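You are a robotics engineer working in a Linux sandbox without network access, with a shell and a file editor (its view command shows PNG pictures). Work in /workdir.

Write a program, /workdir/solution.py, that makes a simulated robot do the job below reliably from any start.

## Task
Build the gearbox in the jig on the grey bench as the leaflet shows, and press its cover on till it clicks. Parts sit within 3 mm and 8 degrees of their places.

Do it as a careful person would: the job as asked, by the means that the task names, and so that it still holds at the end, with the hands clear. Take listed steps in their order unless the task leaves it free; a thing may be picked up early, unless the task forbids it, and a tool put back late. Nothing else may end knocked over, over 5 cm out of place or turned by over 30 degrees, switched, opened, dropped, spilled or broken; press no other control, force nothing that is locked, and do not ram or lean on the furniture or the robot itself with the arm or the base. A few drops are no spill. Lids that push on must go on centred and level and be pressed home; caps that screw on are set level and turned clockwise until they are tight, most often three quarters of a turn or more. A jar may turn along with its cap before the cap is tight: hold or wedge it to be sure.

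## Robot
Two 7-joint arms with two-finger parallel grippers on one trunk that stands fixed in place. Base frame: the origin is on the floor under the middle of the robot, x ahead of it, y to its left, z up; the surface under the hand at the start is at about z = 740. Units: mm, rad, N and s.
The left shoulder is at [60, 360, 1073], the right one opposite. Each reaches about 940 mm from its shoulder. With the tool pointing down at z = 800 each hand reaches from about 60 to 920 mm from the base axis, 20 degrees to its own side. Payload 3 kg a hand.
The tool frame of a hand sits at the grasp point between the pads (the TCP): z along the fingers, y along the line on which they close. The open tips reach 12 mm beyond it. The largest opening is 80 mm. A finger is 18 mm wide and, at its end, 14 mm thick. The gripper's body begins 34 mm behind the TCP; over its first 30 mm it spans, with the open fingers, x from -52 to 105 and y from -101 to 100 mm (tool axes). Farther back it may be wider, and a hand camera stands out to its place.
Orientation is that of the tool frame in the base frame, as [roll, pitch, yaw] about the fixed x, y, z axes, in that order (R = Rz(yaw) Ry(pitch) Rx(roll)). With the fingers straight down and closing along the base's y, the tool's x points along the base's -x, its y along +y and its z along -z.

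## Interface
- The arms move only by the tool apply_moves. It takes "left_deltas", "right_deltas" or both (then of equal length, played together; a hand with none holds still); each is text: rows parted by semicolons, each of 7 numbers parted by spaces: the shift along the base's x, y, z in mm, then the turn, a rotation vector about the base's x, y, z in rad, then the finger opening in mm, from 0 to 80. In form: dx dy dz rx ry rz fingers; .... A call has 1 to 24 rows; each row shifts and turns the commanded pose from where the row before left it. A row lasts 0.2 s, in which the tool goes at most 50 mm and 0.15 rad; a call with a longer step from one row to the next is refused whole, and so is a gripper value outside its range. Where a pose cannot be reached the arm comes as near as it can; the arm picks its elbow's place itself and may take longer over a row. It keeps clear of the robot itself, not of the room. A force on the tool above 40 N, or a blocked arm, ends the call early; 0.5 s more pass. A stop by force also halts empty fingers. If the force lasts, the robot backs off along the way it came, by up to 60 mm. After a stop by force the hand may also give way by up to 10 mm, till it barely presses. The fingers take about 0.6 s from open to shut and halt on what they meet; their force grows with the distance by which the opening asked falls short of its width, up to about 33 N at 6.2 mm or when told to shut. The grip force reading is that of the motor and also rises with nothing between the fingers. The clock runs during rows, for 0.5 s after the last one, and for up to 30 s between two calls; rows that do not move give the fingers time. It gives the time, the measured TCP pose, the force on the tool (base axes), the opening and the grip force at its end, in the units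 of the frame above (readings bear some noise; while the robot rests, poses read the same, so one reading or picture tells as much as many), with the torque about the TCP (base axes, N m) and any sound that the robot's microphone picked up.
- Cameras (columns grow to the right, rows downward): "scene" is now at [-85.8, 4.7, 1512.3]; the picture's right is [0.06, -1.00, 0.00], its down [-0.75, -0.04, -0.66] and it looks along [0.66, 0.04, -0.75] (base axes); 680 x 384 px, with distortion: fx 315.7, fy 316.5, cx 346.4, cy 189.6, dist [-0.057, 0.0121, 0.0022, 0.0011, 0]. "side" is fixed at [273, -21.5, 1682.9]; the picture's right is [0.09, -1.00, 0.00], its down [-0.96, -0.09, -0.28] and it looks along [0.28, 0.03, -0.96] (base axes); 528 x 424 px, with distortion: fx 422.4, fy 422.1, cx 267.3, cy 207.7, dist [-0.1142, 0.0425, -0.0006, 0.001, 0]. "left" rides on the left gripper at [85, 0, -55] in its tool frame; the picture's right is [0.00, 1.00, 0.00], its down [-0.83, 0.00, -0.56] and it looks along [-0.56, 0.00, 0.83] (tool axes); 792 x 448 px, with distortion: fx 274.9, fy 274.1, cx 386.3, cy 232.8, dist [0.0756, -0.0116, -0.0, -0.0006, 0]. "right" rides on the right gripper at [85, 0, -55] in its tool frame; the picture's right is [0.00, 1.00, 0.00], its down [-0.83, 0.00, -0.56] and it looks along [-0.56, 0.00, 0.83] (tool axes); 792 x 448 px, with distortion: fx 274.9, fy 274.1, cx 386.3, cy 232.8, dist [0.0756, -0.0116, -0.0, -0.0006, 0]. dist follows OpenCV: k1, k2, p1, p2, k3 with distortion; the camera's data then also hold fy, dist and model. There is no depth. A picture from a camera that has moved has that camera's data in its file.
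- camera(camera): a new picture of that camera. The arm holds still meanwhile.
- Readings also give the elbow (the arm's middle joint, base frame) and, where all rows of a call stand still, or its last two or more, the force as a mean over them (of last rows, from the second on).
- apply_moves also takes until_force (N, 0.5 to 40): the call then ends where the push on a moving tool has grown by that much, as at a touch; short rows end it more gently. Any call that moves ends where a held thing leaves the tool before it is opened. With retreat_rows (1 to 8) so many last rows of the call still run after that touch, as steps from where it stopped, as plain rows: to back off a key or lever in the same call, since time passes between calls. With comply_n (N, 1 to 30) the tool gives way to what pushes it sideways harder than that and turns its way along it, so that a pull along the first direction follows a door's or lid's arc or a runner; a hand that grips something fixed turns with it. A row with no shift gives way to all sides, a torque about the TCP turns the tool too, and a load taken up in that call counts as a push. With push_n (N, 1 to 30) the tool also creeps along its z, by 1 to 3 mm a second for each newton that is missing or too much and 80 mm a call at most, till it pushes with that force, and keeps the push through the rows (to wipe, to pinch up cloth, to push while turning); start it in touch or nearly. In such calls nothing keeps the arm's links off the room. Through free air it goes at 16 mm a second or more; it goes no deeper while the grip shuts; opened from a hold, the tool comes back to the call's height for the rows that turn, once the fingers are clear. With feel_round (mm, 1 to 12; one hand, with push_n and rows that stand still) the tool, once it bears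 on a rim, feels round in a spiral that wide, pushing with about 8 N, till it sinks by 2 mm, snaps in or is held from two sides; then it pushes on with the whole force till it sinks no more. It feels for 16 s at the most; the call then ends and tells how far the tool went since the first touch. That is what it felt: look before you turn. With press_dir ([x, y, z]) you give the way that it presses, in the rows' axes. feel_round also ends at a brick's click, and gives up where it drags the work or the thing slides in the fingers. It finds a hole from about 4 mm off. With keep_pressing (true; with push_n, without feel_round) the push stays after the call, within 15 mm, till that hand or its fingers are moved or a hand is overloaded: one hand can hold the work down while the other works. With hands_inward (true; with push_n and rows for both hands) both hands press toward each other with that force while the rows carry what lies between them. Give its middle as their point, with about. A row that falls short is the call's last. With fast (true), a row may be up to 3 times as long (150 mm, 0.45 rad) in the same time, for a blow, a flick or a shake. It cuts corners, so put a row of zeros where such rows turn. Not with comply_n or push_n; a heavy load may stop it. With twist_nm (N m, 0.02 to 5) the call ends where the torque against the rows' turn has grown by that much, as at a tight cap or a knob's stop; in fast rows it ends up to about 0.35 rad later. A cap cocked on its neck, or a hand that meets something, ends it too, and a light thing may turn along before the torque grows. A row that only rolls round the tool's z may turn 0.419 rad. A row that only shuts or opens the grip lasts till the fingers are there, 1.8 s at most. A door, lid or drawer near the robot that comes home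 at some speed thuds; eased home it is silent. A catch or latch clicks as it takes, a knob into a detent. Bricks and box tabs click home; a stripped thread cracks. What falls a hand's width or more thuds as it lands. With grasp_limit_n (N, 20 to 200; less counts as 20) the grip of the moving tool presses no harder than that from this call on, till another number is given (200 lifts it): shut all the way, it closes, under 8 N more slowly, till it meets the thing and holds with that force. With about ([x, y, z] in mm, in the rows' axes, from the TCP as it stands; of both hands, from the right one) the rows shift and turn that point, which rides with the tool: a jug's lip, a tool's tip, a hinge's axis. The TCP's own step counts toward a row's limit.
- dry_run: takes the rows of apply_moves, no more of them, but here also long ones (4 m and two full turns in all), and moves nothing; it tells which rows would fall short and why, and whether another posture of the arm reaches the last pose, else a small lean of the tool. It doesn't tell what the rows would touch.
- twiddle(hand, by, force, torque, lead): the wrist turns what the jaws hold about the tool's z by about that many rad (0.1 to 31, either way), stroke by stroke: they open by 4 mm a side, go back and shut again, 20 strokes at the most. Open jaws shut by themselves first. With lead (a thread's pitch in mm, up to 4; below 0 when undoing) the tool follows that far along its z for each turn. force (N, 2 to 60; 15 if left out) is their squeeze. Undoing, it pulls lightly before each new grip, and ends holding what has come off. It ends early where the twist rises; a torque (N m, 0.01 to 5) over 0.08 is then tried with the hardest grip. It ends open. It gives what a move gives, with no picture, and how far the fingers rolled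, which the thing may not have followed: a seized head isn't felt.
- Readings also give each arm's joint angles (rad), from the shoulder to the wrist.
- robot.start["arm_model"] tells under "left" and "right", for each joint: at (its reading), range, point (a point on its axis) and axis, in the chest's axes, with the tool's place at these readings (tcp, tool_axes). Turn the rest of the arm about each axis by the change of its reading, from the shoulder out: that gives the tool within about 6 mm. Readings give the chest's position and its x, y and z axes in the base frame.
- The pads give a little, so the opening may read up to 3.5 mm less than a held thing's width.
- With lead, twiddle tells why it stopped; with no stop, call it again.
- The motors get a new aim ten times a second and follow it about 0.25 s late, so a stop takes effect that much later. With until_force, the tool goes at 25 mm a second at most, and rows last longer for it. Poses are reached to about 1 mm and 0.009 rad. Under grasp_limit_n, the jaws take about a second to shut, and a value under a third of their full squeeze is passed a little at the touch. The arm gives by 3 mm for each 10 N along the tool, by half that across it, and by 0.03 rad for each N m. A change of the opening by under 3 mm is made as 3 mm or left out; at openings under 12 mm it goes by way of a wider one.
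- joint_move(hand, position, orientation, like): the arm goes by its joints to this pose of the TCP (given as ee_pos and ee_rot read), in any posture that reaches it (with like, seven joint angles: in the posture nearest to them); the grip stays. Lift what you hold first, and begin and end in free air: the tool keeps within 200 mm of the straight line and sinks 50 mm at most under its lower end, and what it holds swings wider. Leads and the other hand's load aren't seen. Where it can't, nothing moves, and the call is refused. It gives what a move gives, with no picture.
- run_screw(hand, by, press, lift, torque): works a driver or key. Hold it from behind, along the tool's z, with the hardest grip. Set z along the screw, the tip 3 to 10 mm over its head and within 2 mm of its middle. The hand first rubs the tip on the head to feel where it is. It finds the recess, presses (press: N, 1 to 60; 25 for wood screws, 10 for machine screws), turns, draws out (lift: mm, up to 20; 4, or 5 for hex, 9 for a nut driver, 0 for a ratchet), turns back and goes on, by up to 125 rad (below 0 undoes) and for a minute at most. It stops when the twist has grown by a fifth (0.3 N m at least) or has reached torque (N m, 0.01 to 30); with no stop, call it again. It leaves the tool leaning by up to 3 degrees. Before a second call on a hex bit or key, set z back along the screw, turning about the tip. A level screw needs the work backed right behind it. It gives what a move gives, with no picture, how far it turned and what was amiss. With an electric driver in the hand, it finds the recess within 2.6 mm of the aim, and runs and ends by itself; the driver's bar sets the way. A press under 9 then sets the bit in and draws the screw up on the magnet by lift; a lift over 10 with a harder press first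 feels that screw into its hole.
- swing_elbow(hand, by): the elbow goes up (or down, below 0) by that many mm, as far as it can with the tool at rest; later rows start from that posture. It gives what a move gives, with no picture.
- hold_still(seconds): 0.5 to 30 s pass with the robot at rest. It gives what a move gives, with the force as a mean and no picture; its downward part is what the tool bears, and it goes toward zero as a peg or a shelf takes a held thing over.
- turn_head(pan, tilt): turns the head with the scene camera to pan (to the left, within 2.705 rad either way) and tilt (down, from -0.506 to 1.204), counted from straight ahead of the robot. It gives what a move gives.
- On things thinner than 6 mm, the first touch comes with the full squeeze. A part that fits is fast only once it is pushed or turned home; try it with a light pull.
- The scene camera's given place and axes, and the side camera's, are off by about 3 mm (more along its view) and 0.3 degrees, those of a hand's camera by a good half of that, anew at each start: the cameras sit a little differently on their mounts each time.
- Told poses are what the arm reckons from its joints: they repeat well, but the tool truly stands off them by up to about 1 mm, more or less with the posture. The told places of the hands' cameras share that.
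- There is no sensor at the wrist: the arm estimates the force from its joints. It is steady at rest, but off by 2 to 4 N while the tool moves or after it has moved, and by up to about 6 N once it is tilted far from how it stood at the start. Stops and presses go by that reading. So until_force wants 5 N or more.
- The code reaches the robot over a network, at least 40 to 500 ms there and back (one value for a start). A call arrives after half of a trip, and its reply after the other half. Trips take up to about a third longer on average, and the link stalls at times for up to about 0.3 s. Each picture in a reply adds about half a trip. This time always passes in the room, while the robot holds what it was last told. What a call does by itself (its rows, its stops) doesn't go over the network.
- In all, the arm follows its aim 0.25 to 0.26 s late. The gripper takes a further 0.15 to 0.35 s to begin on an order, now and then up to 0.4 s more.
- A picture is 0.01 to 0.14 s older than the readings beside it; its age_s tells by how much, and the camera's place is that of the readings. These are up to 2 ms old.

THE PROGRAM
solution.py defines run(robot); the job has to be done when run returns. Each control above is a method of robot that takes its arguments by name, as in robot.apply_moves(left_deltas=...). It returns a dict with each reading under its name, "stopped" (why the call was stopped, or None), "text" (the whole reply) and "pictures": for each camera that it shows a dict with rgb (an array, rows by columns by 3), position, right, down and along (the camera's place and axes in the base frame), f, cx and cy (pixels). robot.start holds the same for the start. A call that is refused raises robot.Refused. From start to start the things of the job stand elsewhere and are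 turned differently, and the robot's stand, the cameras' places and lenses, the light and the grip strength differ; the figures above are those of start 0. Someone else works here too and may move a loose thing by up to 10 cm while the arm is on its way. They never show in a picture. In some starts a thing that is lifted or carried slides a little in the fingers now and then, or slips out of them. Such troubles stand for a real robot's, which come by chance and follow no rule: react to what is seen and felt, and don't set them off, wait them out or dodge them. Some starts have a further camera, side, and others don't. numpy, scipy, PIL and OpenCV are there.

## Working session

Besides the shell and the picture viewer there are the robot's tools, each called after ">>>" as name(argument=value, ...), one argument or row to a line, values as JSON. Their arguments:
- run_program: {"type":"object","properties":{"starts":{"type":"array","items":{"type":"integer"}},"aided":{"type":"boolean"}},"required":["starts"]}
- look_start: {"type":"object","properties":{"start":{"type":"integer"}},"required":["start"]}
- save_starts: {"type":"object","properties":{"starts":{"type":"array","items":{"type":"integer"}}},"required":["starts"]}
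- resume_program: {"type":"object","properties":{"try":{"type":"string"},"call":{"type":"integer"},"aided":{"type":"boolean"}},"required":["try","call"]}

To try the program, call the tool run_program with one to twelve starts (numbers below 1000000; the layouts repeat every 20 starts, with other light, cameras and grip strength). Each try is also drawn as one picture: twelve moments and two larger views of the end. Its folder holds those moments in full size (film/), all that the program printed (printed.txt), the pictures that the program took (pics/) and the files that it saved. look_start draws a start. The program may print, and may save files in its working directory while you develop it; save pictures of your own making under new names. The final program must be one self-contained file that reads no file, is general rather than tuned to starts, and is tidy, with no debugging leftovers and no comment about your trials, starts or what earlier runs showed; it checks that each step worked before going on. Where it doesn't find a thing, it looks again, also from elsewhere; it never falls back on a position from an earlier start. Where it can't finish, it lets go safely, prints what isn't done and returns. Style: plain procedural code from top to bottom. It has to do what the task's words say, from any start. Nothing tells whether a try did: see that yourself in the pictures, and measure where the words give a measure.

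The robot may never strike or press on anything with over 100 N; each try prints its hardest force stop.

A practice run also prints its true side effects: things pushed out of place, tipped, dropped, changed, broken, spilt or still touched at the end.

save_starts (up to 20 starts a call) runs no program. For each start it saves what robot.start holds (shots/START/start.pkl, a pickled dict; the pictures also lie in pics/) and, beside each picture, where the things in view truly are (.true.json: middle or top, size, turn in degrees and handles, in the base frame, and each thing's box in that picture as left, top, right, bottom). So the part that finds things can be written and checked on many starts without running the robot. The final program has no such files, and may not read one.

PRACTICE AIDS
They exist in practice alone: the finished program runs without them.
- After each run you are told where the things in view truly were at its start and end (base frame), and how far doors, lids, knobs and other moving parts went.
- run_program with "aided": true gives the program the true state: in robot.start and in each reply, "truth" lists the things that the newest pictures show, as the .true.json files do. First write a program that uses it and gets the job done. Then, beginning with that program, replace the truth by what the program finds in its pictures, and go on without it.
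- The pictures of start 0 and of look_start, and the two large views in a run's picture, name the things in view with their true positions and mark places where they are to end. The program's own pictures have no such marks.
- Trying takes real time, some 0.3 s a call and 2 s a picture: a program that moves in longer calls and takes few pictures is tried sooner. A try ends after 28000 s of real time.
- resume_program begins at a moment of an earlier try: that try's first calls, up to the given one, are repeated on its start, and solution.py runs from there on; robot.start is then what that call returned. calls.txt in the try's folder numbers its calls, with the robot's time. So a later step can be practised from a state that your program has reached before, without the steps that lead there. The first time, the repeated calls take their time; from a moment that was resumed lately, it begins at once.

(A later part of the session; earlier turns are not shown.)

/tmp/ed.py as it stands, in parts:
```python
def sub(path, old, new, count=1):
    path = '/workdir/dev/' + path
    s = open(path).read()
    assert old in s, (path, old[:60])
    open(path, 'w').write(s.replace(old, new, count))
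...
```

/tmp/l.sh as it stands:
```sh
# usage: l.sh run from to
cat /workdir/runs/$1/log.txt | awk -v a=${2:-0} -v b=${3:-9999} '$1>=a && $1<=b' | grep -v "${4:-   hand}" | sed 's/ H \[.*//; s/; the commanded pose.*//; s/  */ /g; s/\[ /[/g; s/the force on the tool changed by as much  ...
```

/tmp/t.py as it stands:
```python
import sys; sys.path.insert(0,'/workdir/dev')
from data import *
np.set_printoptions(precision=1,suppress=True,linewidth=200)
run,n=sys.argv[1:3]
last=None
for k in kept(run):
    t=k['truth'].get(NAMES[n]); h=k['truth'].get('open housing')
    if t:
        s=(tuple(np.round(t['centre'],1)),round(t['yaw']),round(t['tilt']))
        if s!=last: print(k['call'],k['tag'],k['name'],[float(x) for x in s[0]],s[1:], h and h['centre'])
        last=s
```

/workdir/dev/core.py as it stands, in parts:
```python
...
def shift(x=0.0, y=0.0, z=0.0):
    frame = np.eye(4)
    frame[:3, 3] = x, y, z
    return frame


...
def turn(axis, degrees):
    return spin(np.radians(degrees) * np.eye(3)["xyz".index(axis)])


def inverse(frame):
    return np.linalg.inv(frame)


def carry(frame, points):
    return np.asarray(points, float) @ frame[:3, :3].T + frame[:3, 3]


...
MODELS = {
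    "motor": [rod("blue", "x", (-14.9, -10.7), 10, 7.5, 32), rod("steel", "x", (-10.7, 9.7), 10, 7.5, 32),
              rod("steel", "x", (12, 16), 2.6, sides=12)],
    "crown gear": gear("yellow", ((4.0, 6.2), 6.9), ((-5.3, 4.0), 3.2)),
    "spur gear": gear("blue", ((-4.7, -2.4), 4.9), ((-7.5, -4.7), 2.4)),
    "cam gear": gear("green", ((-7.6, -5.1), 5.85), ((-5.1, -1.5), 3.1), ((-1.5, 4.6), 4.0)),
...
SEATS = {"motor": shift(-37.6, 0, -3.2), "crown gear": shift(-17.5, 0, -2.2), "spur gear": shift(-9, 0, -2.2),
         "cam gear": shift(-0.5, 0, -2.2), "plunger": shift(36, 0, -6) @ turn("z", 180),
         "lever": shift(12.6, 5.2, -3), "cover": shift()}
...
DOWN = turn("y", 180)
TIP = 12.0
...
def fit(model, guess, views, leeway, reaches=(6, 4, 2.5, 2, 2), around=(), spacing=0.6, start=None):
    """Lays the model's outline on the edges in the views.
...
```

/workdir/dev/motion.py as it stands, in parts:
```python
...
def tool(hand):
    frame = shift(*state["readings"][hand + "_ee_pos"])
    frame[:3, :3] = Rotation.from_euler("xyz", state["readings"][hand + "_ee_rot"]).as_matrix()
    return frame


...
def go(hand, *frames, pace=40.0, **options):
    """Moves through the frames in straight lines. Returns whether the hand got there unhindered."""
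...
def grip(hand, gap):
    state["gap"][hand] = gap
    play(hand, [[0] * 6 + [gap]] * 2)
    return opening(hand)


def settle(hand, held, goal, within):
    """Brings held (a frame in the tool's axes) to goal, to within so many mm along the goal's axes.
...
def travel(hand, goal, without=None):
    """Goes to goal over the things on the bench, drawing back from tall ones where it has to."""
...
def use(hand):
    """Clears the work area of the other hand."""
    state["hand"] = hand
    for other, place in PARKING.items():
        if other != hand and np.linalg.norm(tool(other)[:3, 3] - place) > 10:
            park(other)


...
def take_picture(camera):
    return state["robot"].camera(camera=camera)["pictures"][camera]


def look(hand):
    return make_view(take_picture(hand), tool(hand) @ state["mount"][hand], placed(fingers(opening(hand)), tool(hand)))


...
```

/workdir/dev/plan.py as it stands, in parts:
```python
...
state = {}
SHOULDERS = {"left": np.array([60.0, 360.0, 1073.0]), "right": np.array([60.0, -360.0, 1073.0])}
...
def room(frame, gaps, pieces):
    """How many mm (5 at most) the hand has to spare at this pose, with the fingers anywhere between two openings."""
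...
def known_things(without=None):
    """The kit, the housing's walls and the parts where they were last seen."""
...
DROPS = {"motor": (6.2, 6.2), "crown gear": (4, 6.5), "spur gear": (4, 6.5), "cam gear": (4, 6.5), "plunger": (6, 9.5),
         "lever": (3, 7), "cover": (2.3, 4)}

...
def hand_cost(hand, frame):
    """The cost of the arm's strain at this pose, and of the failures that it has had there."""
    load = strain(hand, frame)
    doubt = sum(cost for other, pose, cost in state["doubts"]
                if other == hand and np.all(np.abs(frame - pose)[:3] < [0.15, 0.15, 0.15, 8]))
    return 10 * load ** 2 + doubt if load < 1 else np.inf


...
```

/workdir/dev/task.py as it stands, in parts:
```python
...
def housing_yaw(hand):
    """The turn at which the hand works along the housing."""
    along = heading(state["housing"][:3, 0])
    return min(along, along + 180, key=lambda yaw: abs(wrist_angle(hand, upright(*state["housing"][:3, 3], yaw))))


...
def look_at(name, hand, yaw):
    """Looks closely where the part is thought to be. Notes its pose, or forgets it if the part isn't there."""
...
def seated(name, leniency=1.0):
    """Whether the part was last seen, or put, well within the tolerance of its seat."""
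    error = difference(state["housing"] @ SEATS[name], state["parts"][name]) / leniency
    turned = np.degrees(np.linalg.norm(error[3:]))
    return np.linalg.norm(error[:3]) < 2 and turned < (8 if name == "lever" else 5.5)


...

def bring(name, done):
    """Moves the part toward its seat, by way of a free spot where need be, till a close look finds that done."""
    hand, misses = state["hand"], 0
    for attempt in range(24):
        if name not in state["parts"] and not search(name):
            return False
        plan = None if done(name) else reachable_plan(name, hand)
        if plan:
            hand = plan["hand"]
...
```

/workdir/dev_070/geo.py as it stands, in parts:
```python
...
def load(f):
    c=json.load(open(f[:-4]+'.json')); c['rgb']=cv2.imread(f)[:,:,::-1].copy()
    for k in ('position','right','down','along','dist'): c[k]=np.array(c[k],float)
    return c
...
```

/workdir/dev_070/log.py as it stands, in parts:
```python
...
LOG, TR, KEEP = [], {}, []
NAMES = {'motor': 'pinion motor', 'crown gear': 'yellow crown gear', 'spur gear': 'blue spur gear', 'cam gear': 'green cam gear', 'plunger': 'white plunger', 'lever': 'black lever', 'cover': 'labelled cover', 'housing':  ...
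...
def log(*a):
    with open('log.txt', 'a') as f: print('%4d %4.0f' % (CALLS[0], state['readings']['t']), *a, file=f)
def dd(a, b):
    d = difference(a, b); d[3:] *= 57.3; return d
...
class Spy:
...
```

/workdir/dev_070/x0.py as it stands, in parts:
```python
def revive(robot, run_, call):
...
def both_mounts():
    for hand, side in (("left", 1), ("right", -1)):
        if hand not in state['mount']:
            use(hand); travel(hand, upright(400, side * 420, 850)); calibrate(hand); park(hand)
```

```bash
cd /workdir; python /tmp/t.py 081_start129 plunger; tail -22 runs/081_start129/log.txt; grep -h final runs/07[06]*/log.txt runs/063*/log.txt | sed 's/.*plu/plu/' 
```

```text
54 look motor [575.0, -110.0, 757.0] (90, 0) [615.0, 30.0, 754.0]
329 hand plunger [615.0, -6.0, 773.0] (90, 1) [615.0, 30.0, 754.0]
345 look plunger [615.0, -6.0, 754.0] (90, 0) [615.0, 30.0, 754.0]
413 look lever [615.0, -5.0, 754.0] (90, 0) [616.0, 31.0, 754.0]
526 look cover [612.0, -3.0, 754.0] (91, 0) [616.0, 31.0, 754.0]
 431  505 look spur gear left ['0.94'] SEAT [-0.1  0.5  0.3  1.2 -0.1 -0.1] T[-0.   0.4 -0.8] y-90 t22 H [615.6  30.6 760.7]
 437  512 look cam gear left ['1.03'] SEAT [-0.5 -0.6  0.4 -0.6 -0.1 -0.9] T[ 0.2  0.4 -0.8] y-90 t22 H [615.5  30.6 760.6]
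 443  519 look plunger left ['1.03'] SEAT [-0.   0.3  0.3 -0.3 -0.2 -0.1] T[-0.2  0.7 -0.9] y90 t0 H [615.6  30.4 760.7]
 449  527 look lever left ['0.89'] SEAT [-0.2  0.4  0.8  2.8  2.2  0.9] T[-0.3 -0.3 -0.7] y-89 t0 H [615.6  30.7 760.9]
 457  535 look cover left ['1.03'] at [720.2 -37.5 740.7] moved [-0.6 -0.6  0.9 -0.3  0.  -0.1] T[-0.2 -0.4 -1.4] y-95 t0 H [615.6  30.7 760.9]
 459  535 plan cover left RELAY c19.4 (72.1, 78.1) take [735.8 -20.1 758.5] y175 p26 r0 put [444.   48.8 758.2] y179 p26 r0 drop -20.4
 463  546    hand [ 0.1  0.1 -0.1] [ 0.  -0.2 -0.3] 0.99 gap 79.8 T[-0.2 -0.4 -1.4] y-95 t0 
 467  550    hand [-0.3  1.9 -0.2] [ 0.3 -0.8 -0.9] 0.99 gap 72.2 T[-2.3  0.2 -0.5] y-96 t1 
 470  554 !! apply_moves {'until_force': 8} stopped in row 2 (left hand): the force on the tool changed by as much as was asked; the commanded pose now lies on the row's line, as far along as the tool got None
 486  574 look cover left ['1.01'] at [427.5  30.5 740.8] moved [-0.4 -2.1  0.4 -0.9  0.  -1.4] T[ 0.4  0.5 -1.5] y-91 t0 H [615.6  30.8 760.9]
 488  574 plan cover left seat c0.0 (24, 30) take [427.8  33.6 756.3] y-91 p0 r0 put [615.7  33.8 778.7] y-89 p0 r0 drop 2.3
 491  579    hand [ 0.1 -0.1  0.3] [ 0.1  0.2 -0. ] 0.94 gap 29.8 T[ 0.4  0.5 -1.5] y-91 t0 
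 507  595    hand [ 0.  -0.2 -0.8] [0.2 0.2 0.3] 0.93 gap 23.5 T[ 0.5  0.4 -0.5] y-91 t0 
 510  599    hand [ 0.  -0.3 -0.7] [0.1 0.1 0.3] 0.92 gap 23.5 T[-0.1  0.9 -0.6] y-90 t1 
 526  616 look cover left ['0.99'] SEAT [ 0.3 -0.2  0.9 -1.6 -0.1  0.2] T[-0.5  0.5 -0.4] y-90 t0 H [615.6  30.8 760.9]
 529  620 !! apply_moves {'until_force': 5} stopped in row 2 (left hand): the force on the tool changed by as much as was asked; the commanded pose now lies on the row's line, as far along as the tool got None
 529  621 press 5 10.0 None [-1.3, -1.1, 3.1]
 530  623 press 15 9.7 None [-4.4, 0.8, 14.3]
 531  623 !! apply_moves {'push_n': 25} None snap
 531  625 press 25 8.5 snap [-10.6, 3.8, 25.2]
 536  632 final mot[ 0 -1  0  0  0] cro[ 0 -1  0 -1  0] spu[0 0 0 0 0] cam[ 0 -1  0  0  0] plu[-1 -4  0  0  0] lev[0 0 1 0 0] cov[ 1 -1 -1  0  0]
 536  632 end 1248
plu[-1 -1  0  2  0] lev[-1  0  1  1  0] cov[-1 -1 -1  0  0]
plu[-1  0  0  0  0] lev[-1  2  1  0  0] cov[ 0  1 -1  0  0]
plu[0 1 0 0 0] lev[0 2 1 0 0] cov[ 0  1 -1  0  0]
plu[103 -42   3  -1   0] lev[119 -23  -8 -39   8] cov[205  56 -11  -3   0]
plu[103 -39   3   0   0] lev[172  15  -9  54  25] cov[159  81 -15  -1  30]
plu[0 0 0 0 0] lev[-81 -45 -10 -43  53] cov[166  16 -21  -4   0]
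plu[-1  1  0  0  0] lev[-1  1  1  0  1] cov[-1  1 -1 -1  0]
plu[-1 -3  0 -1  0] lev[ 0  1  1 -1  0] cov[207  14 -21  -6   0]
plu[0 2 0 2 0] lev[-1  2  1  1  0] cov[-1  1 -1  0  0]
plu[0 0 0 0 0] lev[0 1 1 0 0] cov[ 0  0 -1  0  0]
plu[104 -39   3   0   0] lev[ 16 -64  -9  14  25] cov[135 128 -21  -5   0]
plu[1 0 0 0 0] lev[0 1 1 0 0] cov[ 0  0 -1 -1  0]
plu[104 -40   3   0   0] lev[176   5  -9 -32  25] cov[176 121 -21   0   0]
plu[1 0 0 1 0] lev[ 1  1  1 -1  0] cov[ 1  1 -1  0  0]
plu[-1  0  0  0  0] lev[-1  1  1  0  0] cov[-1  1 -1  0  0]
plu[-1  1  0  0  0] lev[-1  2  1  0  0] cov[-1  2 -1  0  0]
plu[1 0 0 0 0] lev[1 1 1 0 0] cov[ 1  0 -1 -1  0]
plu[0 1 0 0 0] lev[0 2 1 0 0] cov[ 0  1 -1 -1  0]
plu[-1 -1  0  0  0] lev[-1  0  1  0  0] cov[ 0 -1 -1  0  0]
plu[ 0 -3  0  1  0] lev[ 0 -1  1 -4  0] cov[ 0  0 -1 -1  0]
plu[1 0 0 0 0] lev[-43 131 -13 -36  90] cov[ 43  61 -21  -1   0]
plu[104 -40   3   0   0] lev[  89 -136   -9  -42   25] cov[171 109 -21 -12   0]
plu[0 0 0 0 0] lev[-1  0  1  0  0] cov[-1  0 -1  0  0]
plu[0 0 0 0 0] lev[-1  1  1  1  0] cov[ 0  0 -1  0  0]
plu[103 -42   3  -1   0] lev[173  10  -9  53  25] cov[161  77 -15  -2  30]
plu[-1  0  0  3  0] lev[-1  0  1  0  0] cov[-1  0 -1 -1  0]
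plu[1 0 0 0 0] lev[0 1 1 0 0] cov[ 0  0 -1  0  0]
plu[0 0 0 0 0] lev[0 1 1 0 0] cov[ 0  0 -1  0  0]
plu[1 0 0 0 0] lev[-1  1  1  1  0] cov[-1  0 -1  0  0]
plu[1 0 0 0 0] lev[0 0 1 0 0] cov[ 1  0 -1  0  0]
plu[0 0 0 0 0] lev[0 1 1 0 0] cov[ 0  0 -1  0  0]
plu[-1 -1  0  9  0] lev[-2  0  1 -4  0] cov[-1  0 -1 -3  0]
plu[1 0 0 0 0] lev[0 0 1 0 0] cov[ 0  0 -1  0  0]
plu[0 0 0 0 0] lev[0 1 1 0 0] cov[ 0  0 -1  0  0]
plu[-1 -1  0  2  0] lev[ 0  0  1 -1  0] cov[ 0  0 -1 -1  0]
plu[ 0 -1  0  2  0] lev[-1  0  1 -1  0] cov[-1  0 -1  1  0]
```

```bash
cd /workdir; ls shots | head; python - <<'E'
import json,glob
f=sorted(glob.glob('/workdir/shots/0/*.true.json')+glob.glob('/workdir/shots/0/pics/*.true.json'))
print(f)
for t in json.load(open(f[-1])) if isinstance(json.load(open(f[-1])),list) else json.load(open(f[-1])).items(): print(t)
E
```

```text
0
1
10
11
12
13
14
15
16
17
['/workdir/shots/0/pics/000_left.true.json', '/workdir/shots/0/pics/000_right.true.json', '/workdir/shots/0/pics/000_scene.true.json', '/workdir/shots/0/pics/000_side.true.json']
('time_s', 0.0)
('things', [{'name': 'pinion motor', 'centre': [470.0, 147.0, 748.0], 'size': [32.0, 20.0, 15.0], 'yaw': 16.0, 'tilt': 0, 'foot_top_z': [740.0, 755.0], 'box': [197, 228, 208, 243]}, {'name': 'yellow crown gear', 'centre': [730.0, 86.0, 745.0], 'size': [13.0, 20.0, 13.0], 'yaw': -7.0, 'tilt': 22, 'foot_top_z': [735.0, 755.0], 'box': [237, 130, 245, 136]}, {'name': 'blue spur gear', 'centre': [575.0, 197.0, 760.0], 'size': [9.0, 20.0, 9.0], 'yaw': -90.0, 'tilt': 0, 'foot_top_z': [755.0, 765.0]}, {'name': 'green cam gear', 'centre': [575.0, 113.0, 760.0], 'size': [11.0, 20.0, 11.0], 'yaw': -90.0, 'tilt': 0, 'foot_top_z': [754.0, 766.0], 'box': [219, 187, 224, 195]}, {'name': 'white plunger', 'centre': [575.0, -160.0,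 757.0], 'size': [30.0, 8.0, 7.0], 'yaw': 90.0, 'tilt': 0, 'foot_top_z': [753.0, 760.0], 'box': [333, 199, 347, 203]}, {'name': 'black lever', 'centre': [560.0, -256.0, 747.0], 'size': [27.0, 6.0, 17.0], 'yaw': 8.0, 'tilt': 25, 'foot_top_z': [733.0, 760.0], 'box': [378, 206, 383, 217]}, {'name': 'labelled cover', 'centre': [715.0, -112.0, 744.0], 'size': [110.0, 24.0, 9.0], 'yaw': -69.0, 'tilt': 0, 'foot_top_z': [740.0, 749.0], 'box': [299, 137, 340, 157]}, {'name': 'open housing', 'centre': [615.0, -20.0, 754.0], 'size': [110.0, 24.0, 12.0], 'yaw': -90.0, 'tilt': 0, 'foot_top_z': [748.0, 760.0], 'box': [257, 172, 304, 186]}, {'name': 'orange fish', 'centre': [730.0, -360.0, 759.0], 'size': [24.0, 24.0, 31.0], 'yaw': -140.0, 'tilt': 0, 'foot_top_z': [744.0, 775.0]}, {'name': 'pond disc', 'centre': [600.0, -405.0, 754.0], 'size': [130.0, 132.0, 28.0], 'yaw': -90.0, 'tilt': 0, 'foot_top_z': [740.0, 768.0], 'box': [439, 178, 470, 207]}, {'name': 'orange fish', 'centre': [730.0, -404.0, 759.0], 'size': [24.0, 24.0, 31.0], 'yaw': -90.0, 'tilt': 0, 'foot_top_z': [744.0, 775.0]}, {'name': 'gearbox leaflet', 'centre': [891.0, 45.0, 873.0], 'size': [420.0, 193.0, 265.0], 'yaw': -83.0, 'tilt': 0, 'foot_top_z': [740.0, 1005.0], 'box': [158, -17, 367, 115]}, {'name': 'orange fish', 'centre': [730.0, -448.0, 759.0], 'size': [24.0, 24.0, 31.0], 'yaw': -40.0, 'tilt': 0, 'foot_top_z': [744.0, 775.0]}, {'name': 'purple fish', 'centre': [730.0, -492.0, 759.0], 'size': [24.0, 24.0, 31.0], 'yaw': -115.0, 'tilt': 0, 'foot_top_z': [744.0, 775.0]}])
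```

```bash
cd /workdir; sed -n 505,537p runs/081_start129/calls.txt | cut -c1-260; grep -l "plu\[[- 0-9]* -\?[34] " runs/0[5-8]*/log.txt
```

```text
505 593.5 s apply_moves
506 594.7 s apply_moves
507 594.8 s camera
508 596.5 s apply_moves
509 599.1 s apply_moves
510 599.2 s camera
511 599.5 s camera
512 600.6 s apply_moves
513 601.6 s apply_moves
514 602.6 s apply_moves
515 603.6 s apply_moves
516 604.6 s apply_moves
517 605.8 s apply_moves
518 607.1 s apply_moves
519 608.1 s apply_moves
520 609.5 s apply_moves
521 611.5 s apply_moves
522 611.6 s camera
523 613.5 s apply_moves
524 613.5 s camera
525 615.6 s apply_moves
526 615.8 s camera
527 617.8 s apply_moves
528 619.8 s apply_moves
529 621.0 s apply_moves
530 622.8 s apply_moves
531 624.6 s apply_moves
532 625.6 s apply_moves
533 629.4 s apply_moves
534 630.4 s apply_moves
535 631.4 s apply_moves
536 632.2 s joint_move
runs/063_start84/log.txt
runs/063_start85/log.txt
runs/070_start103/log.txt
runs/070_start104/log.txt
runs/070_start107/log.txt
runs/070_start98/log.txt
runs/076_start108/log.txt
runs/076_start115/log.txt
runs/076_start117/log.txt
runs/081_start129/log.txt
runs/081_start131/log.txt
```

```bash
cd /workdir; for r in 070_start107 076_start115 063_start84 063_start85; do echo $r; grep final runs/$r/log.txt | sed 's/.*plu/plu/'; python /tmp/t.py $r plunger; done; sh /tmp/l.sh 076_start115 330 | tail -40
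```

```text
070_start107
plu[-1 -3  0 -1  0] lev[ 0  1  1 -1  0] cov[207  14 -21  -6   0]
55 look motor [575.0, -260.0, 757.0] (90, 0) [615.0, -120.0, 754.0]
305 hand plunger [615.0, -158.0, 772.0] (90, 1) [616.0, -120.0, 754.0]
320 look plunger [615.0, -156.0, 754.0] (90, 0) [616.0, -120.0, 754.0]
385 look lever [612.0, -156.0, 754.0] (87, 0) [614.0, -120.0, 754.0]
505 look lever [613.0, -156.0, 754.0] (87, 0) [615.0, -120.0, 754.0]
530 look motor [612.0, -156.0, 754.0] (87, 0) [615.0, -121.0, 754.0]
544 look motor [612.0, -156.0, 754.0] (88, 0) [614.0, -121.0, 754.0]
576 look motor [612.0, -156.0, 754.0] (87, 0) [615.0, -120.0, 754.0]
626 look motor [611.0, -156.0, 754.0] (88, 0) [614.0, -121.0, 754.0]
652 look motor [612.0, -156.0, 754.0] (88, 0) [614.0, -121.0, 754.0]
690 look motor [611.0, -156.0, 754.0] (88, 0) [614.0, -121.0, 754.0]
702 look motor [612.0, -156.0, 754.0] (88, 0) [615.0, -121.0, 754.0]
714 look motor [611.0, -156.0, 754.0] (88, 0) [614.0, -120.0, 754.0]
778 look motor [612.0, -157.0, 754.0] (88, 0) [614.0, -121.0, 754.0]
794 look motor [611.0, -156.0, 754.0] (88, 0) [614.0, -120.0, 754.0]
806 look motor [612.0, -155.0, 754.0] (88, 0) [614.0, -119.0, 754.0]
818 look motor [611.0, -155.0, 754.0] (88, 0) [614.0, -119.0, 754.0]
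858 look motor [611.0, -156.0, 754.0] (88, 0) [615.0, -121.0, 754.0]
076_start115
plu[ 0 -3  0  1  0] lev[ 0 -1  1 -4  0] cov[ 0  0 -1 -1  0]
53 look motor [575.0, -160.0, 757.0] (90, 0) [615.0, -20.0, 754.0]
321 hand plunger [615.0, -56.0, 773.0] (90, 0) [615.0, -20.0, 754.0]
346 look plunger [615.0, -56.0, 754.0] (90, 0) [615.0, -20.0, 754.0]
500 look cover [613.0, -55.0, 754.0] (92, 0) [615.0, -19.0, 754.0]
063_start84
plu[103 -42   3  -1   0] lev[173  10  -9  53  25] cov[161  77 -15  -2  30]
57 look motor [625.0, -110.0, 757.0] (90, 0) [665.0, 30.0, 754.0]
063_start85
plu[-1  0  0  3  0] lev[-1  0  1  0  0] cov[-1  0 -1 -1  0]
57 look motor [575.0, -160.0, 757.0] (90, 0) [615.0, -20.0, 754.0]
309 hand plunger [575.0, -160.0, 757.0] (91, 0) [615.0, -21.0, 754.0]
312 hand plunger [614.0, -57.0, 774.0] (90, 0) [615.0, -21.0, 754.0]
330 look plunger [615.0, -57.0, 754.0] (90, 0) [615.0, -21.0, 754.0]
442 look lever [615.0, -57.0, 754.0] (91, 0) [615.0, -21.0, 754.0]
538 look cover [615.0, -55.0, 754.0] (93, 0) [615.0, -20.0, 754.0]
 346 474 look plunger right ['1.00'] SEAT [-0.1 -0.2 0.6 -0.2 -0.3 -0.3] T[0.3 -0.1 -0.9] y90 t0
 360 493 look lever right ['0.88'] at [547.7 -69.3 748.9]  T[-0.3 -0.3 0.7] y-176 t25
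 362 493 plan lever right seat c1.3 (6.4, 12.4) take [541.3 -69.6 759.3] y3 p-22 r0 put [620.1 -34.3 773.1] y89 p0 r0 drop 4.0
 409 552 look lever right ['0.78', '0.74'] SEAT [-0.5 0.3 -0.2 -2.3 -1.1 -0.3] T[-0.3 -1.3 0.8] y-90 t4
 415 570 look motor right ['0.83', '0.79'] SEAT [-0.3 0.2 0.1 0.6 -1.6 -0.4] T[0.7 -0.1 0.1] y-90 t0
 421 589 look crown gear right ['0.83', '0.79'] SEAT [0. -0. 0.3 -1.7 -0.4 0.1] T[0. 0.1 -0.4] y-91 t22
 427 602 look spur gear right ['0.96'] SEAT [-0.4 0.5 0.1 0.9 -0.4 -0.8] T[0.7 0.2 -0.2] y-91 t22
 433 610 look cam gear right ['1.01'] SEAT [-0.3 -0.1 0.2 0.6 -0.5 -0.3] T[0.2 -0.2 0.2] y-91 t22
 439 618 look plunger right ['0.95'] SEAT [-0.1 0. 0.5 -0.2 0.4 -0.5] T[0.2 -0.2 -0.7] y90 t0
 445 627 look lever right ['0.71', '0.68'] SEAT [-0.4 0.2 -0. -2.5 -2.4 -1. ] T[-0. -1. 0.7] y-90 t4
 459 653 look cover right ['1.02'] at [676.2 -180.5 749.9]  T[-0.1 -0.4 -0.6] y-93 t0
 461 653 plan cover right seat c1.5 (24, 30) take [674.9 -177.6 763.3] y87 p0 r-6 put [614.9 -16.8 775.8] y89 p0 r0 drop 2.3
 482 681 .. settle ['right'] False
 500 704 look cover right ['0.99'] SEAT [-1. -0.1 1.1 0.8 -0.4 0.1] T[0.3 -0.3 0.2] y-90 t0
 503 708 !!  {'until_force': 5} stopped in row 2 (right hand): touch
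 503 710 press 5 10.1 None [1.1, -0.6, 2.3]
 504 712 press 15 9.8 None [-1.5, -3.9, 13.9]
 505 712 !!  {'push_n': 25} None snap
 505 714 press 25 8.5 snap [-5.7, -5.2, 24.3]
 508 721 final mot[0 1 0 -1 0] cro[1 0 0 -2 0] spu[0 1 0 -1 0] cam[0 0 0 -1 0] plu[0 -3 0 1 0] lev[0 -1 1 -4 0] cov[0 0 -1 -1 0]
 508 721 end 1266
```

```bash
cd /workdir; cat dev/x0.py dev/x.py build.sh /tmp/last.sh /tmp/ed.py; cat dev/data.py
```

```text
def revive(robot, run_, call):
    K = []
    with open(f'/workdir/runs/{run_}/keep.pkl', 'rb') as f:
        while True:
            try: K.append(pickle.load(f))
            except EOFError: break
    k = [k for k in K if k['call'] <= call][-1]
    state.clear()
    state.update(robot=robot, readings=robot.hold_still(seconds=0.5), mount={}, parts=k['parts'], leaflets=[], housing=k['housing'], jig=k['housing'],
                 edge=k['housing'][0, 3] - 365, clutter=[], mistaken=[], doubts=[], measured_by=None, hand="left", sounds="", random=np.random.default_rng(0))
    state["aim"] = {hand: tool(hand) for hand in SHOULDERS}
    state['gap'] = {hand: 80.0 for hand in SHOULDERS}
    for j in K:
        if j['tag'] == 'hand':
            m = inverse(j['tool']) @ j['views'][0]['camera']
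            L = [l for l in open(f'/workdir/runs/{run_}/log.txt') if ' plan ' in l and int(l.split()[0]) <= j['call']][-1]
            state['mount']['left' if ' left ' in L else 'right'] = m
    return k
def trial():
    n = int(open('/tmp/trial.txt').read()); open('/tmp/trial.txt', 'w').write(str(n + 1)); return n
def both_mounts():
    for hand, side in (("left", 1), ("right", -1)):
        if hand not in state['mount']:
            use(hand); travel(hand, upright(400, side * 420, 850)); calibrate(hand); park(hand)
def run(robot):
    r = robot.start
    for k in ('left_ee_pos', 'left_ee_rot', 'left_joint angles', 'left_elbow', 'right_ee_pos', 'right_elbow', 'left_wrist_force'): print(k, r[k])
    robot.turn_head(pan=0.7, tilt=0.6)
    p = robot.camera(camera='scene'); cv2.imwrite('/tmp/a.png', p['pictures']['scene']['rgb'][..., ::-1])
cd /workdir; cat dev/core.py dev/find.py dev/plan.py dev/motion.py dev/task.py dev/log.py $@ > solution.py; python -c "import solution"
cd /workdir/runs; for r in $(ls | tail -${1:-1}); do echo $r; sh /tmp/l.sh $r 0 9999 xxx; done
def sub(path, old, new, count=1):
    path = '/workdir/dev/' + path
    s = open(path).read()
    assert old in s, (path, old[:60])
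    open(path, 'w').write(s.replace(old, new, count))
def between(path, start, end, new):
    path = '/workdir/dev/' + path
    s = open(path).read()
    i = s.index(start); j = s.index(end, i)
    open(path, 'w').write(s[:i] + new + s[j:])
import sys; sys.path.insert(0,'/workdir/dev')
import pickle, numpy as np
from viz import *
def load(s):
    V,T,S,M=pickle.load(open(f'/workdir/survey/{s}.pkl','rb'))
    cam=np.eye(4); cam[:3,:3]=np.array([S['right'],S['down'],S['along']]).T; cam[:3,3]=S['position']
    return V,T,make_view(S,cam)
NAMES={'motor':'pinion motor','crown gear':'yellow crown gear','spur gear':'blue spur gear','cam gear':'green cam gear','plunger':'white plunger','lever':'black lever','cover':'labelled cover','housing':'open housing'}
def tframe(T,name):
    t=T[NAMES[name]]; F = shift(*t['centre']) @ turn('z', t['yaw'])
    if 'crown' in name: F = F @ turn('x', 20.5 if t['tilt']>10 else t['tilt'])
    if 'lever' in name: F = F @ (turn('y', t['tilt']) if t['tilt']<80 else turn('x',90)) @ shift(-5, 0, .75)
    if 'cover' in name: F = F @ turn('x',t['tilt']) @ shift(0, 0, -4.5)
    if 'housing' in name: F = F @ shift(0, 0, 6)
    return F
def load2(s): return pickle.load(open(f'/workdir/survey2/{s}.pkl','rb'))
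def dd(a,b):
    d=difference(a,b); d[3:]*=57.3; return d
def leaf(T):
    t=T['gearbox leaflet']; return shift(*t['centre'][:2],740)@turn('z',t['yaw']+90)@shift(-96.5)
def kept(run):
    out=[]
    with open(f'/workdir/runs/{run}/keep.pkl','rb') as f:
        while True:
            try: k=pickle.load(f)
            except EOFError: break
            for v in k['views']: v['rgb']=cv2.imdecode(v['rgb'],1)
            k['run']=run; out.append(k)
    return out
def known_of(k):
    p=placed(KIT+WALLS,k['housing'])
    for n,f in k['parts'].items():
        if n!=k['name']: p+=placed(MODELS[n],f)
    return p
```

```bash
cd /workdir; cat > dev/x.py <<'E'
def run(robot):
    k = revive(Spy(robot), '081_start129', 511)
    hand = 'left'; state['gap'][hand] = 20.0; TR.update(k['truth'])
    held = inverse(k['tool']) @ k['seen']
    H = state['housing']
    def show(tag):
        take_picture(hand)
        log(tag, 'cover', dd(H, tool(hand) @ held), 'F', state['readings'][hand + '_wrist_force'], *['%s %s %d %d' % (n[:3], TR[NAMES[n]]['centre'], TR[NAMES[n]]['yaw'], TR[NAMES[n]]['tilt']) for n in ('plunger', 'lever', 'housing', 'cover')])
    show('start')
    for dy in (1.0, 0.5, 0, -0.5, -1.0, -1.5):
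        for z in (7.3, 4.5, 2.3):
            settle(hand, held, H @ shift(0, dy, z), (0.5, 0.2, 0.5))
            show('dy %.1f z %.1f' % (dy, z))
        go(hand, H @ shift(0, dy, 9) @ inverse(held), pace=6)
E
sh build.sh dev/x0.py dev/x.py
```

```text
(no output)
```

>>> resume_program(
  try="081_start129",
  call=511,
  aided=true,
)

```text
start 129: the program ran to its end; ended at 704 s after 120 calls; force stops 0; side effects: gb cover is still touched; picture: runs/082_start129/film.png
truly, at the start (base frame, mm): pinion motor middle [442.0, 297.0, 748.0], turned -120.0 degrees; yellow crown gear middle [737.0, 90.0, 745.0], turned 13.0 degrees; blue spur gear middle [575.0, 247.0, 760.0], turned -90.0 degrees; green cam gear middle [575.0, 163.0, 760.0], turned -90.0 degrees; white plunger middle [575.0, -110.0, 757.0], turned 90.0 degrees; black lever middle [498.0, 99.0, 747.0], turned -109.0 degrees; labelled cover middle [720.0, -38.0, 744.0], turned -95.0 degrees; open housing middle [615.0, 30.0, 754.0], turned -90.0 degrees; pond disc middle [600.0, -355.0, 754.0], turned -90.0 degrees; orange fish middle [730.0, -310.0, 759.0], turned -140.0 degrees; orange fish middle [730.0, -354.0, 759.0], turned -90.0 degrees
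truly, at the end (base frame, mm): pinion motor middle [616.0, 69.0, 757.0], turned -91.0 degrees; yellow crown gear middle [616.0, 48.0, 758.0], turned -91.0 degrees; green cam gear middle [615.0, 32.0, 758.0], turned -91.0 degrees; white plunger middle [614.0, -4.0, 754.0], turned 94.0 degrees; black lever middle [620.0, 13.0, 757.0], turned -92.0 degrees; labelled cover middle [614.0, 32.0, 770.0], turned -90.0 degrees; open housing middle [615.0, 31.0, 754.0], turned -91.0 degrees; gearbox leaflet middle [883.0, 18.0, 873.0], turned -97.0 degrees; game motor middle [566.0, -731.0, 748.0], turned -4.0 degrees; game tub middle [615.0, -570.0, 755.0], turned -90.0 degrees; orange fish middle [730.0, -310.0, 759.0], turned -140.0 degrees; pond disc middle [600.0, -355.0, 754.0], turned -90.0 degrees; orange fish middle [730.0, -354.0, 759.0], turned -90.0 degrees; purple fish middle [730.0, -530.0, 759.0], turned -15.0 degrees; orange fish middle [730.0, -398.0, 759.0], turned -40.0 degrees
```

```bash
cd /workdir; cat runs/082_start129/log.txt | cut -c1-220
```

```text
   2  601 start cover [-1.9  0.5 14.5  0.2  0.2  0.2] F [-1.4, -1.1, 2.7] plu [615.0, -5.0, 754.0] 90 0 lev [621.0, 13.0, 757.0] -89 0 hou [616.0, 31.0, 754.0] -90 0 cov [616.0, 33.0, 779.0] -90 1
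  12  610 dy 1.0 z 7.3 cover [-0.1  1.2  7.  -0.3  0.3 -0.2] F [-3.3, -0.5, 3.4] plu [615.0, -5.0, 754.0] 90 0 lev [621.0, 13.0, 757.0] -89 0 hou [616.0, 31.0, 754.0] -90 0 cov [617.0, 31.0, 772.0] -90 0
  17  614 dy 1.0 z 4.5 cover [-0.3  0.8  3.9 -0.4 -0.2  0.2] F [-3.1, -0.7, 1.6] plu [615.0, -5.0, 754.0] 90 0 lev [621.0, 13.0, 757.0] -89 0 hou [615.0, 31.0, 754.0] -90 0 cov [617.0, 31.0, 769.0] -90 0
  30  626 dy 1.0 z 2.3 cover [ 0.1  0.8  2.7  0.4 -0.2 -0.1] F [-6.6, -2.4, 5.3] plu [616.0, -5.0, 754.0] 91 0 lev [621.0, 13.0, 757.0] -89 0 hou [616.0, 31.0, 754.0] -90 0 cov [616.0, 31.0, 767.0] -90 1
  48  643 dy 0.5 z 7.3 cover [0.  0.6 7.6 0.  0.3 0.4] F [-2.1, -1.3, 1.4] plu [616.0, -5.0, 754.0] 91 0 lev [621.0, 13.0, 757.0] -89 0 hou [616.0, 31.0, 754.0] -90 0 cov [616.0, 31.0, 773.0] -90 1
  52  646 dy 0.5 z 4.5 cover [-0.2  0.5  5.  -0.1 -0.1 -0.1] F [-2.6, -1.1, 2.3] plu [616.0, -5.0, 754.0] 91 0 lev [621.0, 13.0, 757.0] -89 0 hou [616.0, 31.0, 754.0] -90 0 cov [616.0, 31.0, 770.0] -90 1
  59  652 dy 0.5 z 2.3 cover [0.1 0.6 2.4 0.2 0.1 0.2] F [-2.4, -0.9, 1.1] plu [616.0, -5.0, 754.0] 91 1 lev [621.0, 13.0, 757.0] -89 1 hou [616.0, 31.0, 754.0] -90 1 cov [616.0, 31.0, 767.0] -90 1
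  70  663 dy 0.0 z 7.3 cover [ 0.1  0.   7.6 -0.3  0.2  0.3] F [-2.0, -2.6, 2.6] plu [616.0, -5.0, 754.0] 92 0 lev [621.0, 13.0, 757.0] -89 0 hou [616.0, 31.0, 754.0] -90 0 cov [616.0, 31.0, 772.0] -90 0
  74  666 dy 0.0 z 4.5 cover [ 0.2 -0.   5.1 -0.4 -0.3 -0.2] F [-2.2, -1.5, 2.4] plu [616.0, -5.0, 754.0] 92 0 lev [621.0, 14.0, 757.0] -89 0 hou [616.0, 31.0, 754.0] -90 0 cov [616.0, 31.0, 770.0] -90 1
  79  670 dy 0.0 z 2.3 cover [ 0.2 -0.1  2.8  0.2  0.1 -0.2] F [-0.9, -0.7, 2.7] plu [615.0, -4.0, 754.0] 94 0 lev [621.0, 13.0, 757.0] -90 0 hou [616.0, 31.0, 754.0] -90 0 cov [616.0, 31.0, 768.0] -90 1
  83  673 dy -0.5 z 7.3 cover [ 0.1 -0.5  7.6  0.1 -0.4  0.3] F [-2.5, -0.8, 2.7] plu [615.0, -4.0, 754.0] 94 0 lev [621.0, 13.0, 757.0] -90 0 hou [616.0, 31.0, 754.0] -90 0 cov [615.0, 31.0, 773.0] -90 1
  88  677 dy -0.5 z 4.5 cover [ 0.4 -0.4  4.1 -0.3  0.1  0.3] F [-1.0, -1.9, 2.9] plu [615.0, -4.0, 754.0] 94 0 lev [621.0, 13.0, 757.0] -90 0 hou [616.0, 31.0, 754.0] -90 0 cov [615.0, 31.0, 769.0] -90 0
  92  680 dy -0.5 z 2.3 cover [ 0.4 -0.4  2.1  0.1 -0.5 -0.2] F [-2.0, -1.6, 2.8] plu [615.0, -4.0, 754.0] 94 0 lev [620.0, 13.0, 757.0] -90 0 hou [615.0, 31.0, 754.0] -90 0 cov [615.0, 31.0, 767.0] -90 1
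  99  687 dy -1.0 z 7.3 cover [ 0.5 -1.   8.  -0.1 -0.2  0.1] F [-1.4, -1.3, 3.4] plu [615.0, -4.0, 754.0] 94 0 lev [620.0, 13.0, 757.0] -90 0 hou [615.0, 31.0, 754.0] -90 0 cov [615.0, 31.0, 773.0] -90 1
 103  690 dy -1.0 z 4.5 cover [ 0.4 -1.1  4.4 -0.1 -0.2  0.1] F [-2.8, -1.1, 2.9] plu [615.0, -4.0, 754.0] 94 0 lev [620.0, 13.0, 757.0] -90 0 hou [615.0, 31.0, 754.0] -90 0 cov [615.0, 31.0, 769.0] -90 1
 108  694 dy -1.0 z 2.3 cover [ 0.4 -0.8  2.6 -0.1 -0.2  0.1] F [-1.0, -1.6, 4.4] plu [614.0, -4.0, 754.0] 94 0 lev [620.0, 13.0, 757.0] -91 0 hou [615.0, 31.0, 754.0] -90 0 cov [615.0, 31.0, 768.0] -90 1
 113  698 dy -1.5 z 7.3 cover [ 0.3 -1.6  7.9 -0.1 -0.2  0.1] F [-1.8, -2.8, 1.8] plu [614.0, -4.0, 754.0] 94 0 lev [620.0, 13.0, 757.0] -91 0 hou [615.0, 31.0, 754.0] -90 0 cov [614.0, 31.0, 773.0] -90 1
 116  700 dy -1.5 z 4.5 cover [ 0.4 -1.6  5.  -0.1 -0.2  0.1] F [-1.5, -2.0, 3.3] plu [614.0, -4.0, 754.0] 94 0 lev [620.0, 13.0, 757.0] -91 2 hou [615.0, 31.0, 754.0] -90 0 cov [614.0, 31.0, 770.0] -90 1
 118  702 .. settle ['left'] False
 119  702 dy -1.5 z 2.3 cover [ 0.6 -0.9  3.8  0.3 -0.1 -0.3] F [-0.6, -2.1, 11.5] plu [614.0, -4.0, 754.0] 94 0 lev [620.0, 13.0, 756.0] -91 8 hou [615.0, 31.0, 754.0] -91 0 cov [615.0, 31.0, 769.0] -91 1
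```

```bash
cd /workdir; cat > dev/x.py <<'E'
def run(robot):
    k = revive(Spy(robot), '081_start129', 511)
    hand = 'left'; state['gap'][hand] = 20.0; TR.update(k['truth'])
    held = inverse(k['tool']) @ k['seen']
    H = state['housing']
    last = [None]
    def show(tag):
        take_picture(hand)
        s = ' '.join('%s %d,%d,%d y%d t%d' % (n[:3], *TR[NAMES[n]]['centre'], TR[NAMES[n]]['yaw'], TR[NAMES[n]]['tilt']) for n in ('plunger', 'lever', 'housing', 'cover'))
        log(tag, s)
    show('start')
    for h in (4.3, 4.3, 4.3, 4.3, 3.3, 3.3, 3.3, 3.3, 2.3, 2.3, 2.3, 2.3):
        goal = H @ shift(0, 0, h)
        settle(hand, held, shift(z=5) @ goal, (0.8, 0.4, 1)); go(hand, shift(z=-5) @ state["aim"][hand], until_force=8)
        settle(hand, held, goal, (0.4, 0.2, 0.5))
        show('h %.1f low ' % h)
        grip(hand, 30)
        show('      open')
        settle(hand, held, H @ shift(0, 0, 0.8), (0.4, 0.3, 0.3))
        grip(hand, 20)
        go(hand, shift(z=10) @ tool(hand), pace=6)
        seen, share = fit(MODELS['cover'], tool(hand) @ held, [look(hand)], (2, 0.3, 2, 0.3, 1, 0.3), around=known_things('cover'))
        held = inverse(tool(hand)) @ seen
        show('      lift')
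E
sh build.sh dev/x0.py dev/x.py
```

```text
(no output)
```

>>> resume_program(
  try="081_start129",
  call=511,
  aided=true,
)

```text
start 129: the program ran to its end; ended at 796 s after 229 calls; force stops 0; side effects: gb cover is still touched; picture: runs/083_start129/film.png
truly, at the start (base frame, mm): pinion motor middle [442.0, 297.0, 748.0], turned -120.0 degrees; yellow crown gear middle [737.0, 90.0, 745.0], turned 13.0 degrees; blue spur gear middle [575.0, 247.0, 760.0], turned -90.0 degrees; green cam gear middle [575.0, 163.0, 760.0], turned -90.0 degrees; white plunger middle [575.0, -110.0, 757.0], turned 90.0 degrees; black lever middle [498.0, 99.0, 747.0], turned -109.0 degrees; labelled cover middle [720.0, -38.0, 744.0], turned -95.0 degrees; open housing middle [615.0, 30.0, 754.0], turned -90.0 degrees; pond disc middle [600.0, -355.0, 754.0], turned -90.0 degrees; orange fish middle [730.0, -310.0, 759.0], turned -140.0 degrees; orange fish middle [730.0, -354.0, 759.0], turned -90.0 degrees
truly, at the end (base frame, mm): pinion motor middle [616.0, 68.0, 757.0], turned -90.0 degrees; white plunger middle [615.0, -2.0, 754.0], turned 93.0 degrees; labelled cover middle [616.0, 31.0, 776.0], turned -90.0 degrees; open housing middle [616.0, 31.0, 754.0], turned -90.0 degrees; gearbox leaflet middle [883.0, 18.0, 873.0], turned -97.0 degrees; game motor middle [566.0, -731.0, 748.0], turned -4.0 degrees; game tub middle [615.0, -570.0, 755.0], turned -90.0 degrees; orange fish middle [730.0, -310.0, 759.0], turned -140.0 degrees; pond disc middle [600.0, -355.0, 754.0], turned -90.0 degrees; orange fish middle [730.0, -354.0, 759.0], turned -90.0 degrees; purple fish middle [730.0, -530.0, 759.0], turned -15.0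 degrees
```

```bash
cd /workdir; cat runs/083_start129/log.txt | cut -c1-160
```

```text
   2  601 start plu 615,-5,754 y90 t0 lev 621,13,757 y-89 t0 hou 616,31,754 y-90 t0 cov 616,33,779 y-90 t1
   9  607 h 4.3 low  plu 615,-5,754 y90 t0 lev 621,13,757 y-89 t0 hou 616,31,754 y-90 t0 cov 616,31,769 y-90 t1
  11  608       open plu 615,-5,754 y90 t0 lev 621,13,757 y-89 t0 hou 616,31,754 y-90 t0 cov 616,31,766 y-90 t0
  20  616       lift plu 615,-5,754 y90 t0 lev 621,13,757 y-89 t0 hou 616,31,754 y-90 t0 cov 616,31,776 y-90 t0
  28  623 h 4.3 low  plu 615,-5,754 y90 t0 lev 621,13,757 y-89 t0 hou 616,31,754 y-90 t0 cov 616,30,769 y-90 t0
  30  624       open plu 615,-5,754 y90 t0 lev 621,13,757 y-89 t0 hou 616,31,754 y-90 t0 cov 616,30,766 y-90 t0
  39  632       lift plu 615,-5,754 y90 t0 lev 621,13,757 y-89 t0 hou 615,31,754 y-90 t0 cov 615,30,776 y-90 t0
  54  646 h 4.3 low  plu 614,-5,754 y90 t0 lev 621,13,757 y-89 t0 hou 615,31,754 y-90 t0 cov 615,31,769 y-90 t0
  56  647       open plu 614,-5,754 y90 t0 lev 621,13,757 y-89 t0 hou 615,31,754 y-90 t0 cov 615,31,766 y-90 t0
  62  652       lift plu 614,-5,754 y90 t0 lev 621,13,757 y-89 t0 hou 615,31,754 y-90 t0 cov 615,30,776 y-90 t0
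  71  660 h 4.3 low  plu 614,-5,754 y90 t0 lev 621,13,757 y-89 t0 hou 615,31,754 y-90 t0 cov 616,31,769 y-90 t0
  73  662       open plu 614,-5,754 y90 t0 lev 621,13,757 y-89 t0 hou 615,31,754 y-90 t0 cov 616,31,766 y-90 t0
  98  685       lift plu 614,-5,754 y90 t0 lev 621,13,757 y-89 t0 hou 615,31,754 y-90 t0 cov 615,31,776 y-90 t0
 102  689 h 3.3 low  plu 612,-4,755 y90 t1 lev 621,13,757 y-89 t0 hou 615,31,755 y-90 t1 cov 616,31,768 y-90 t0
 104  690       open plu 612,-4,754 y90 t0 lev 621,13,757 y-89 t0 hou 615,31,754 y-90 t0 cov 615,31,766 y-90 t0
 109  694       lift plu 612,-4,754 y90 t0 lev 621,13,757 y-89 t0 hou 615,31,754 y-90 t0 cov 616,31,776 y-90 t0
 117  701 h 3.3 low  plu 612,-4,754 y90 t0 lev 621,13,757 y-89 t0 hou 615,31,754 y-90 t0 cov 616,31,768 y-90 t0
 119  703       open plu 612,-4,754 y90 t0 lev 621,13,757 y-89 t0 hou 615,31,754 y-90 t0 cov 615,30,766 y-90 t0
 125  707       lift plu 612,-4,754 y90 t0 lev 621,13,757 y-89 t0 hou 616,31,754 y-90 t0 cov 615,31,776 y-90 t0
 134  715 h 3.3 low  plu 612,-4,754 y90 t0 lev 621,13,757 y-89 t0 hou 616,31,754 y-90 t0 cov 615,31,769 y-90 t0
 136  717       open plu 612,-3,754 y90 t0 lev 621,13,757 y-89 t0 hou 615,31,754 y-90 t0 cov 615,31,766 y-90 t0
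 152  731       lift plu 612,-3,754 y90 t0 lev 621,13,757 y-89 t0 hou 615,31,754 y-90 t0 cov 615,31,776 y-90 t0
 163  742 h 3.3 low  plu 614,-2,754 y92 t0 lev 621,13,757 y-89 t0 hou 616,31,754 y-90 t0 cov 616,31,768 y-90 t0
 165  743       open plu 614,-2,754 y92 t0 lev 621,13,757 y-89 t0 hou 616,31,754 y-90 t0 cov 616,30,766 y-90 t0
 171  748       lift plu 614,-2,754 y92 t0 lev 621,13,757 y-89 t0 hou 616,31,754 y-90 t0 cov 616,30,776 y-90 t1
 175  751 h 2.3 low  plu 614,-2,754 y92 t0 lev 621,13,757 y-89 t0 hou 616,31,754 y-90 t0 cov 616,31,768 y-90 t1
 177  752       open plu 614,-2,754 y92 t0 lev 621,13,757 y-89 t0 hou 616,31,754 y-90 t0 cov 616,31,766 y-90 t0
 182  756       lift plu 614,-2,754 y92 t0 lev 621,13,757 y-89 t0 hou 616,31,754 y-90 t0 cov 615,31,776 y-90 t0
 191  764 h 2.3 low  plu 614,-2,754 y92 t0 lev 621,13,757 y-89 t0 hou 616,31,754 y-90 t0 cov 616,31,768 y-90 t0
 193  766       open plu 614,-2,754 y92 t0 lev 621,13,757 y-89 t0 hou 616,31,754 y-90 t0 cov 616,31,766 y-90 t0
 203  774       lift plu 614,-2,754 y92 t0 lev 621,13,757 y-89 t0 hou 616,31,754 y-90 t0 cov 615,31,776 y-90 t1
 210  781 h 2.3 low  plu 615,-2,754 y93 t0 lev 621,13,757 y-89 t0 hou 616,31,754 y-90 t0 cov 616,31,767 y-89 t1
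 212  782       open plu 615,-2,754 y93 t0 lev 621,13,757 y-89 t0 hou 616,31,754 y-90 t0 cov 616,31,766 y-89 t0
 217  786       lift plu 615,-2,754 y93 t0 lev 621,13,757 y-89 t0 hou 616,31,754 y-90 t0 cov 616,31,776 y-89 t0
 222  790 h 2.3 low  plu 615,-2,754 y93 t0 lev 621,13,757 y-89 t0 hou 616,31,754 y-90 t0 cov 616,31,767 y-90 t1
 224  791       open plu 615,-2,754 y93 t0 lev 621,13,757 y-89 t0 hou 616,31,754 y-90 t0 cov 616,31,766 y-90 t0
 229  795       lift plu 615,-2,754 y93 t0 lev 621,13,757 y-89 t0 hou 616,31,754 y-90 t0 cov 616,31,776 y-90 t0
```

```bash
cd /tmp; cat > e.py <<'E'
from ed import *
sub('plan.py', '"cover": (2.3, 4)}', '"cover": (4.8, 6.3)}')
open('/workdir/dev/plan.py','a').write('''

DRAG_GAP = 16


def choose_drag():
    """The hand, and the start and end of the stroke with which a finger's edge drags the plunger toward its seat.

    The plunger lies too deep in the housing to be gripped. The other finger stays beyond the housing's end.
    """
    housing, pieces = state["housing"], state["leaflets"] + state["clutter"] + known_things("plunger")
    x, y, _ = carry(inverse(housing) @ state["parts"]["plunger"], (-7.5, 0, 0)) - carry(SEATS["plunger"], (-7.5, 0, 0))
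    side, best = np.sign(y), (np.inf, None)
    for hand, flip in product(SHOULDERS, (0, 180)):
        start, end = (housing @ shift(along + DRAG_GAP / 2 + 7, across + 2.2 * side, -2.6) @ turn("z", -90 * side)
                      @ turn("y", -30) @ shift(9.2, 0, TIP) @ turn("z", flip) @ DOWN
                      for along, across in ((43 + np.clip(x, -6, 6) / 2, y), (43 - np.clip(x, -6, 6) / 2, -0.8 * side)))
        cost = hand_cost(hand, start) + (hand != state["hand"])
        if cost < best[0] and min(room(shift(z=1) @ frame, (DRAG_GAP,) * 2, pieces) for frame in (start, end)) > 0:
            best = cost, (hand, start, end)
    return best[1]
''')
sub('task.py', '''def bring(name, done):''', '''def drag_plunger():
    """Drags the plunger sideways in the housing. Returns whether there was a way to try."""
    stroke = choose_drag()
    if stroke is None:
        return False
    hand, start, end = stroke
    use(hand)
    grip(hand, DRAG_GAP)
    if travel(hand, shift(z=10) @ start) and settle(hand, np.eye(4), shift(z=3) @ start, (0.3, 0.6, 0.3)):
        go(hand, shift(z=-5) @ state["aim"][hand], until_force=5, pace=1)
        log('touch', dd(start, tool(hand)), (tool(hand) - start)[:3, 3], state['readings'][hand + '_wrist_force'])
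        go(hand, shift(*(end - start)[:3, 3]) @ state["aim"][hand], until_force=12, pace=1.5)
        log('drag', (tool(hand) - start)[:3, 3], (end - start)[:3, 3], state['readings'][hand + '_wrist_force'])
    go(hand, shift(z=15) @ tool(hand), pace=4)
    return True


def bring(name, done):''')
E
python e.py; cd /workdir; cat > dev/x.py <<'E'
def run(robot):
    k = revive(Spy(robot), '081_start131', 334)
    state['parts'][k['name']] = k['frame']; TR.update(k['truth'])
    both_mounts(); state['hand'] = 'left'
    for i in range(5):
        if not drag_plunger(): log('no way'); break
        old = state['parts']['plunger']
        if not look_at('plunger', state['hand'], housing_yaw(state['hand'])): state['parts']['plunger'] = old
        log(TR['white plunger']['centre'], TR['open housing']['centre'])
        if seated('plunger'): break
E
sh build.sh dev/x0.py dev/x.py
```

```text
(no output)
```

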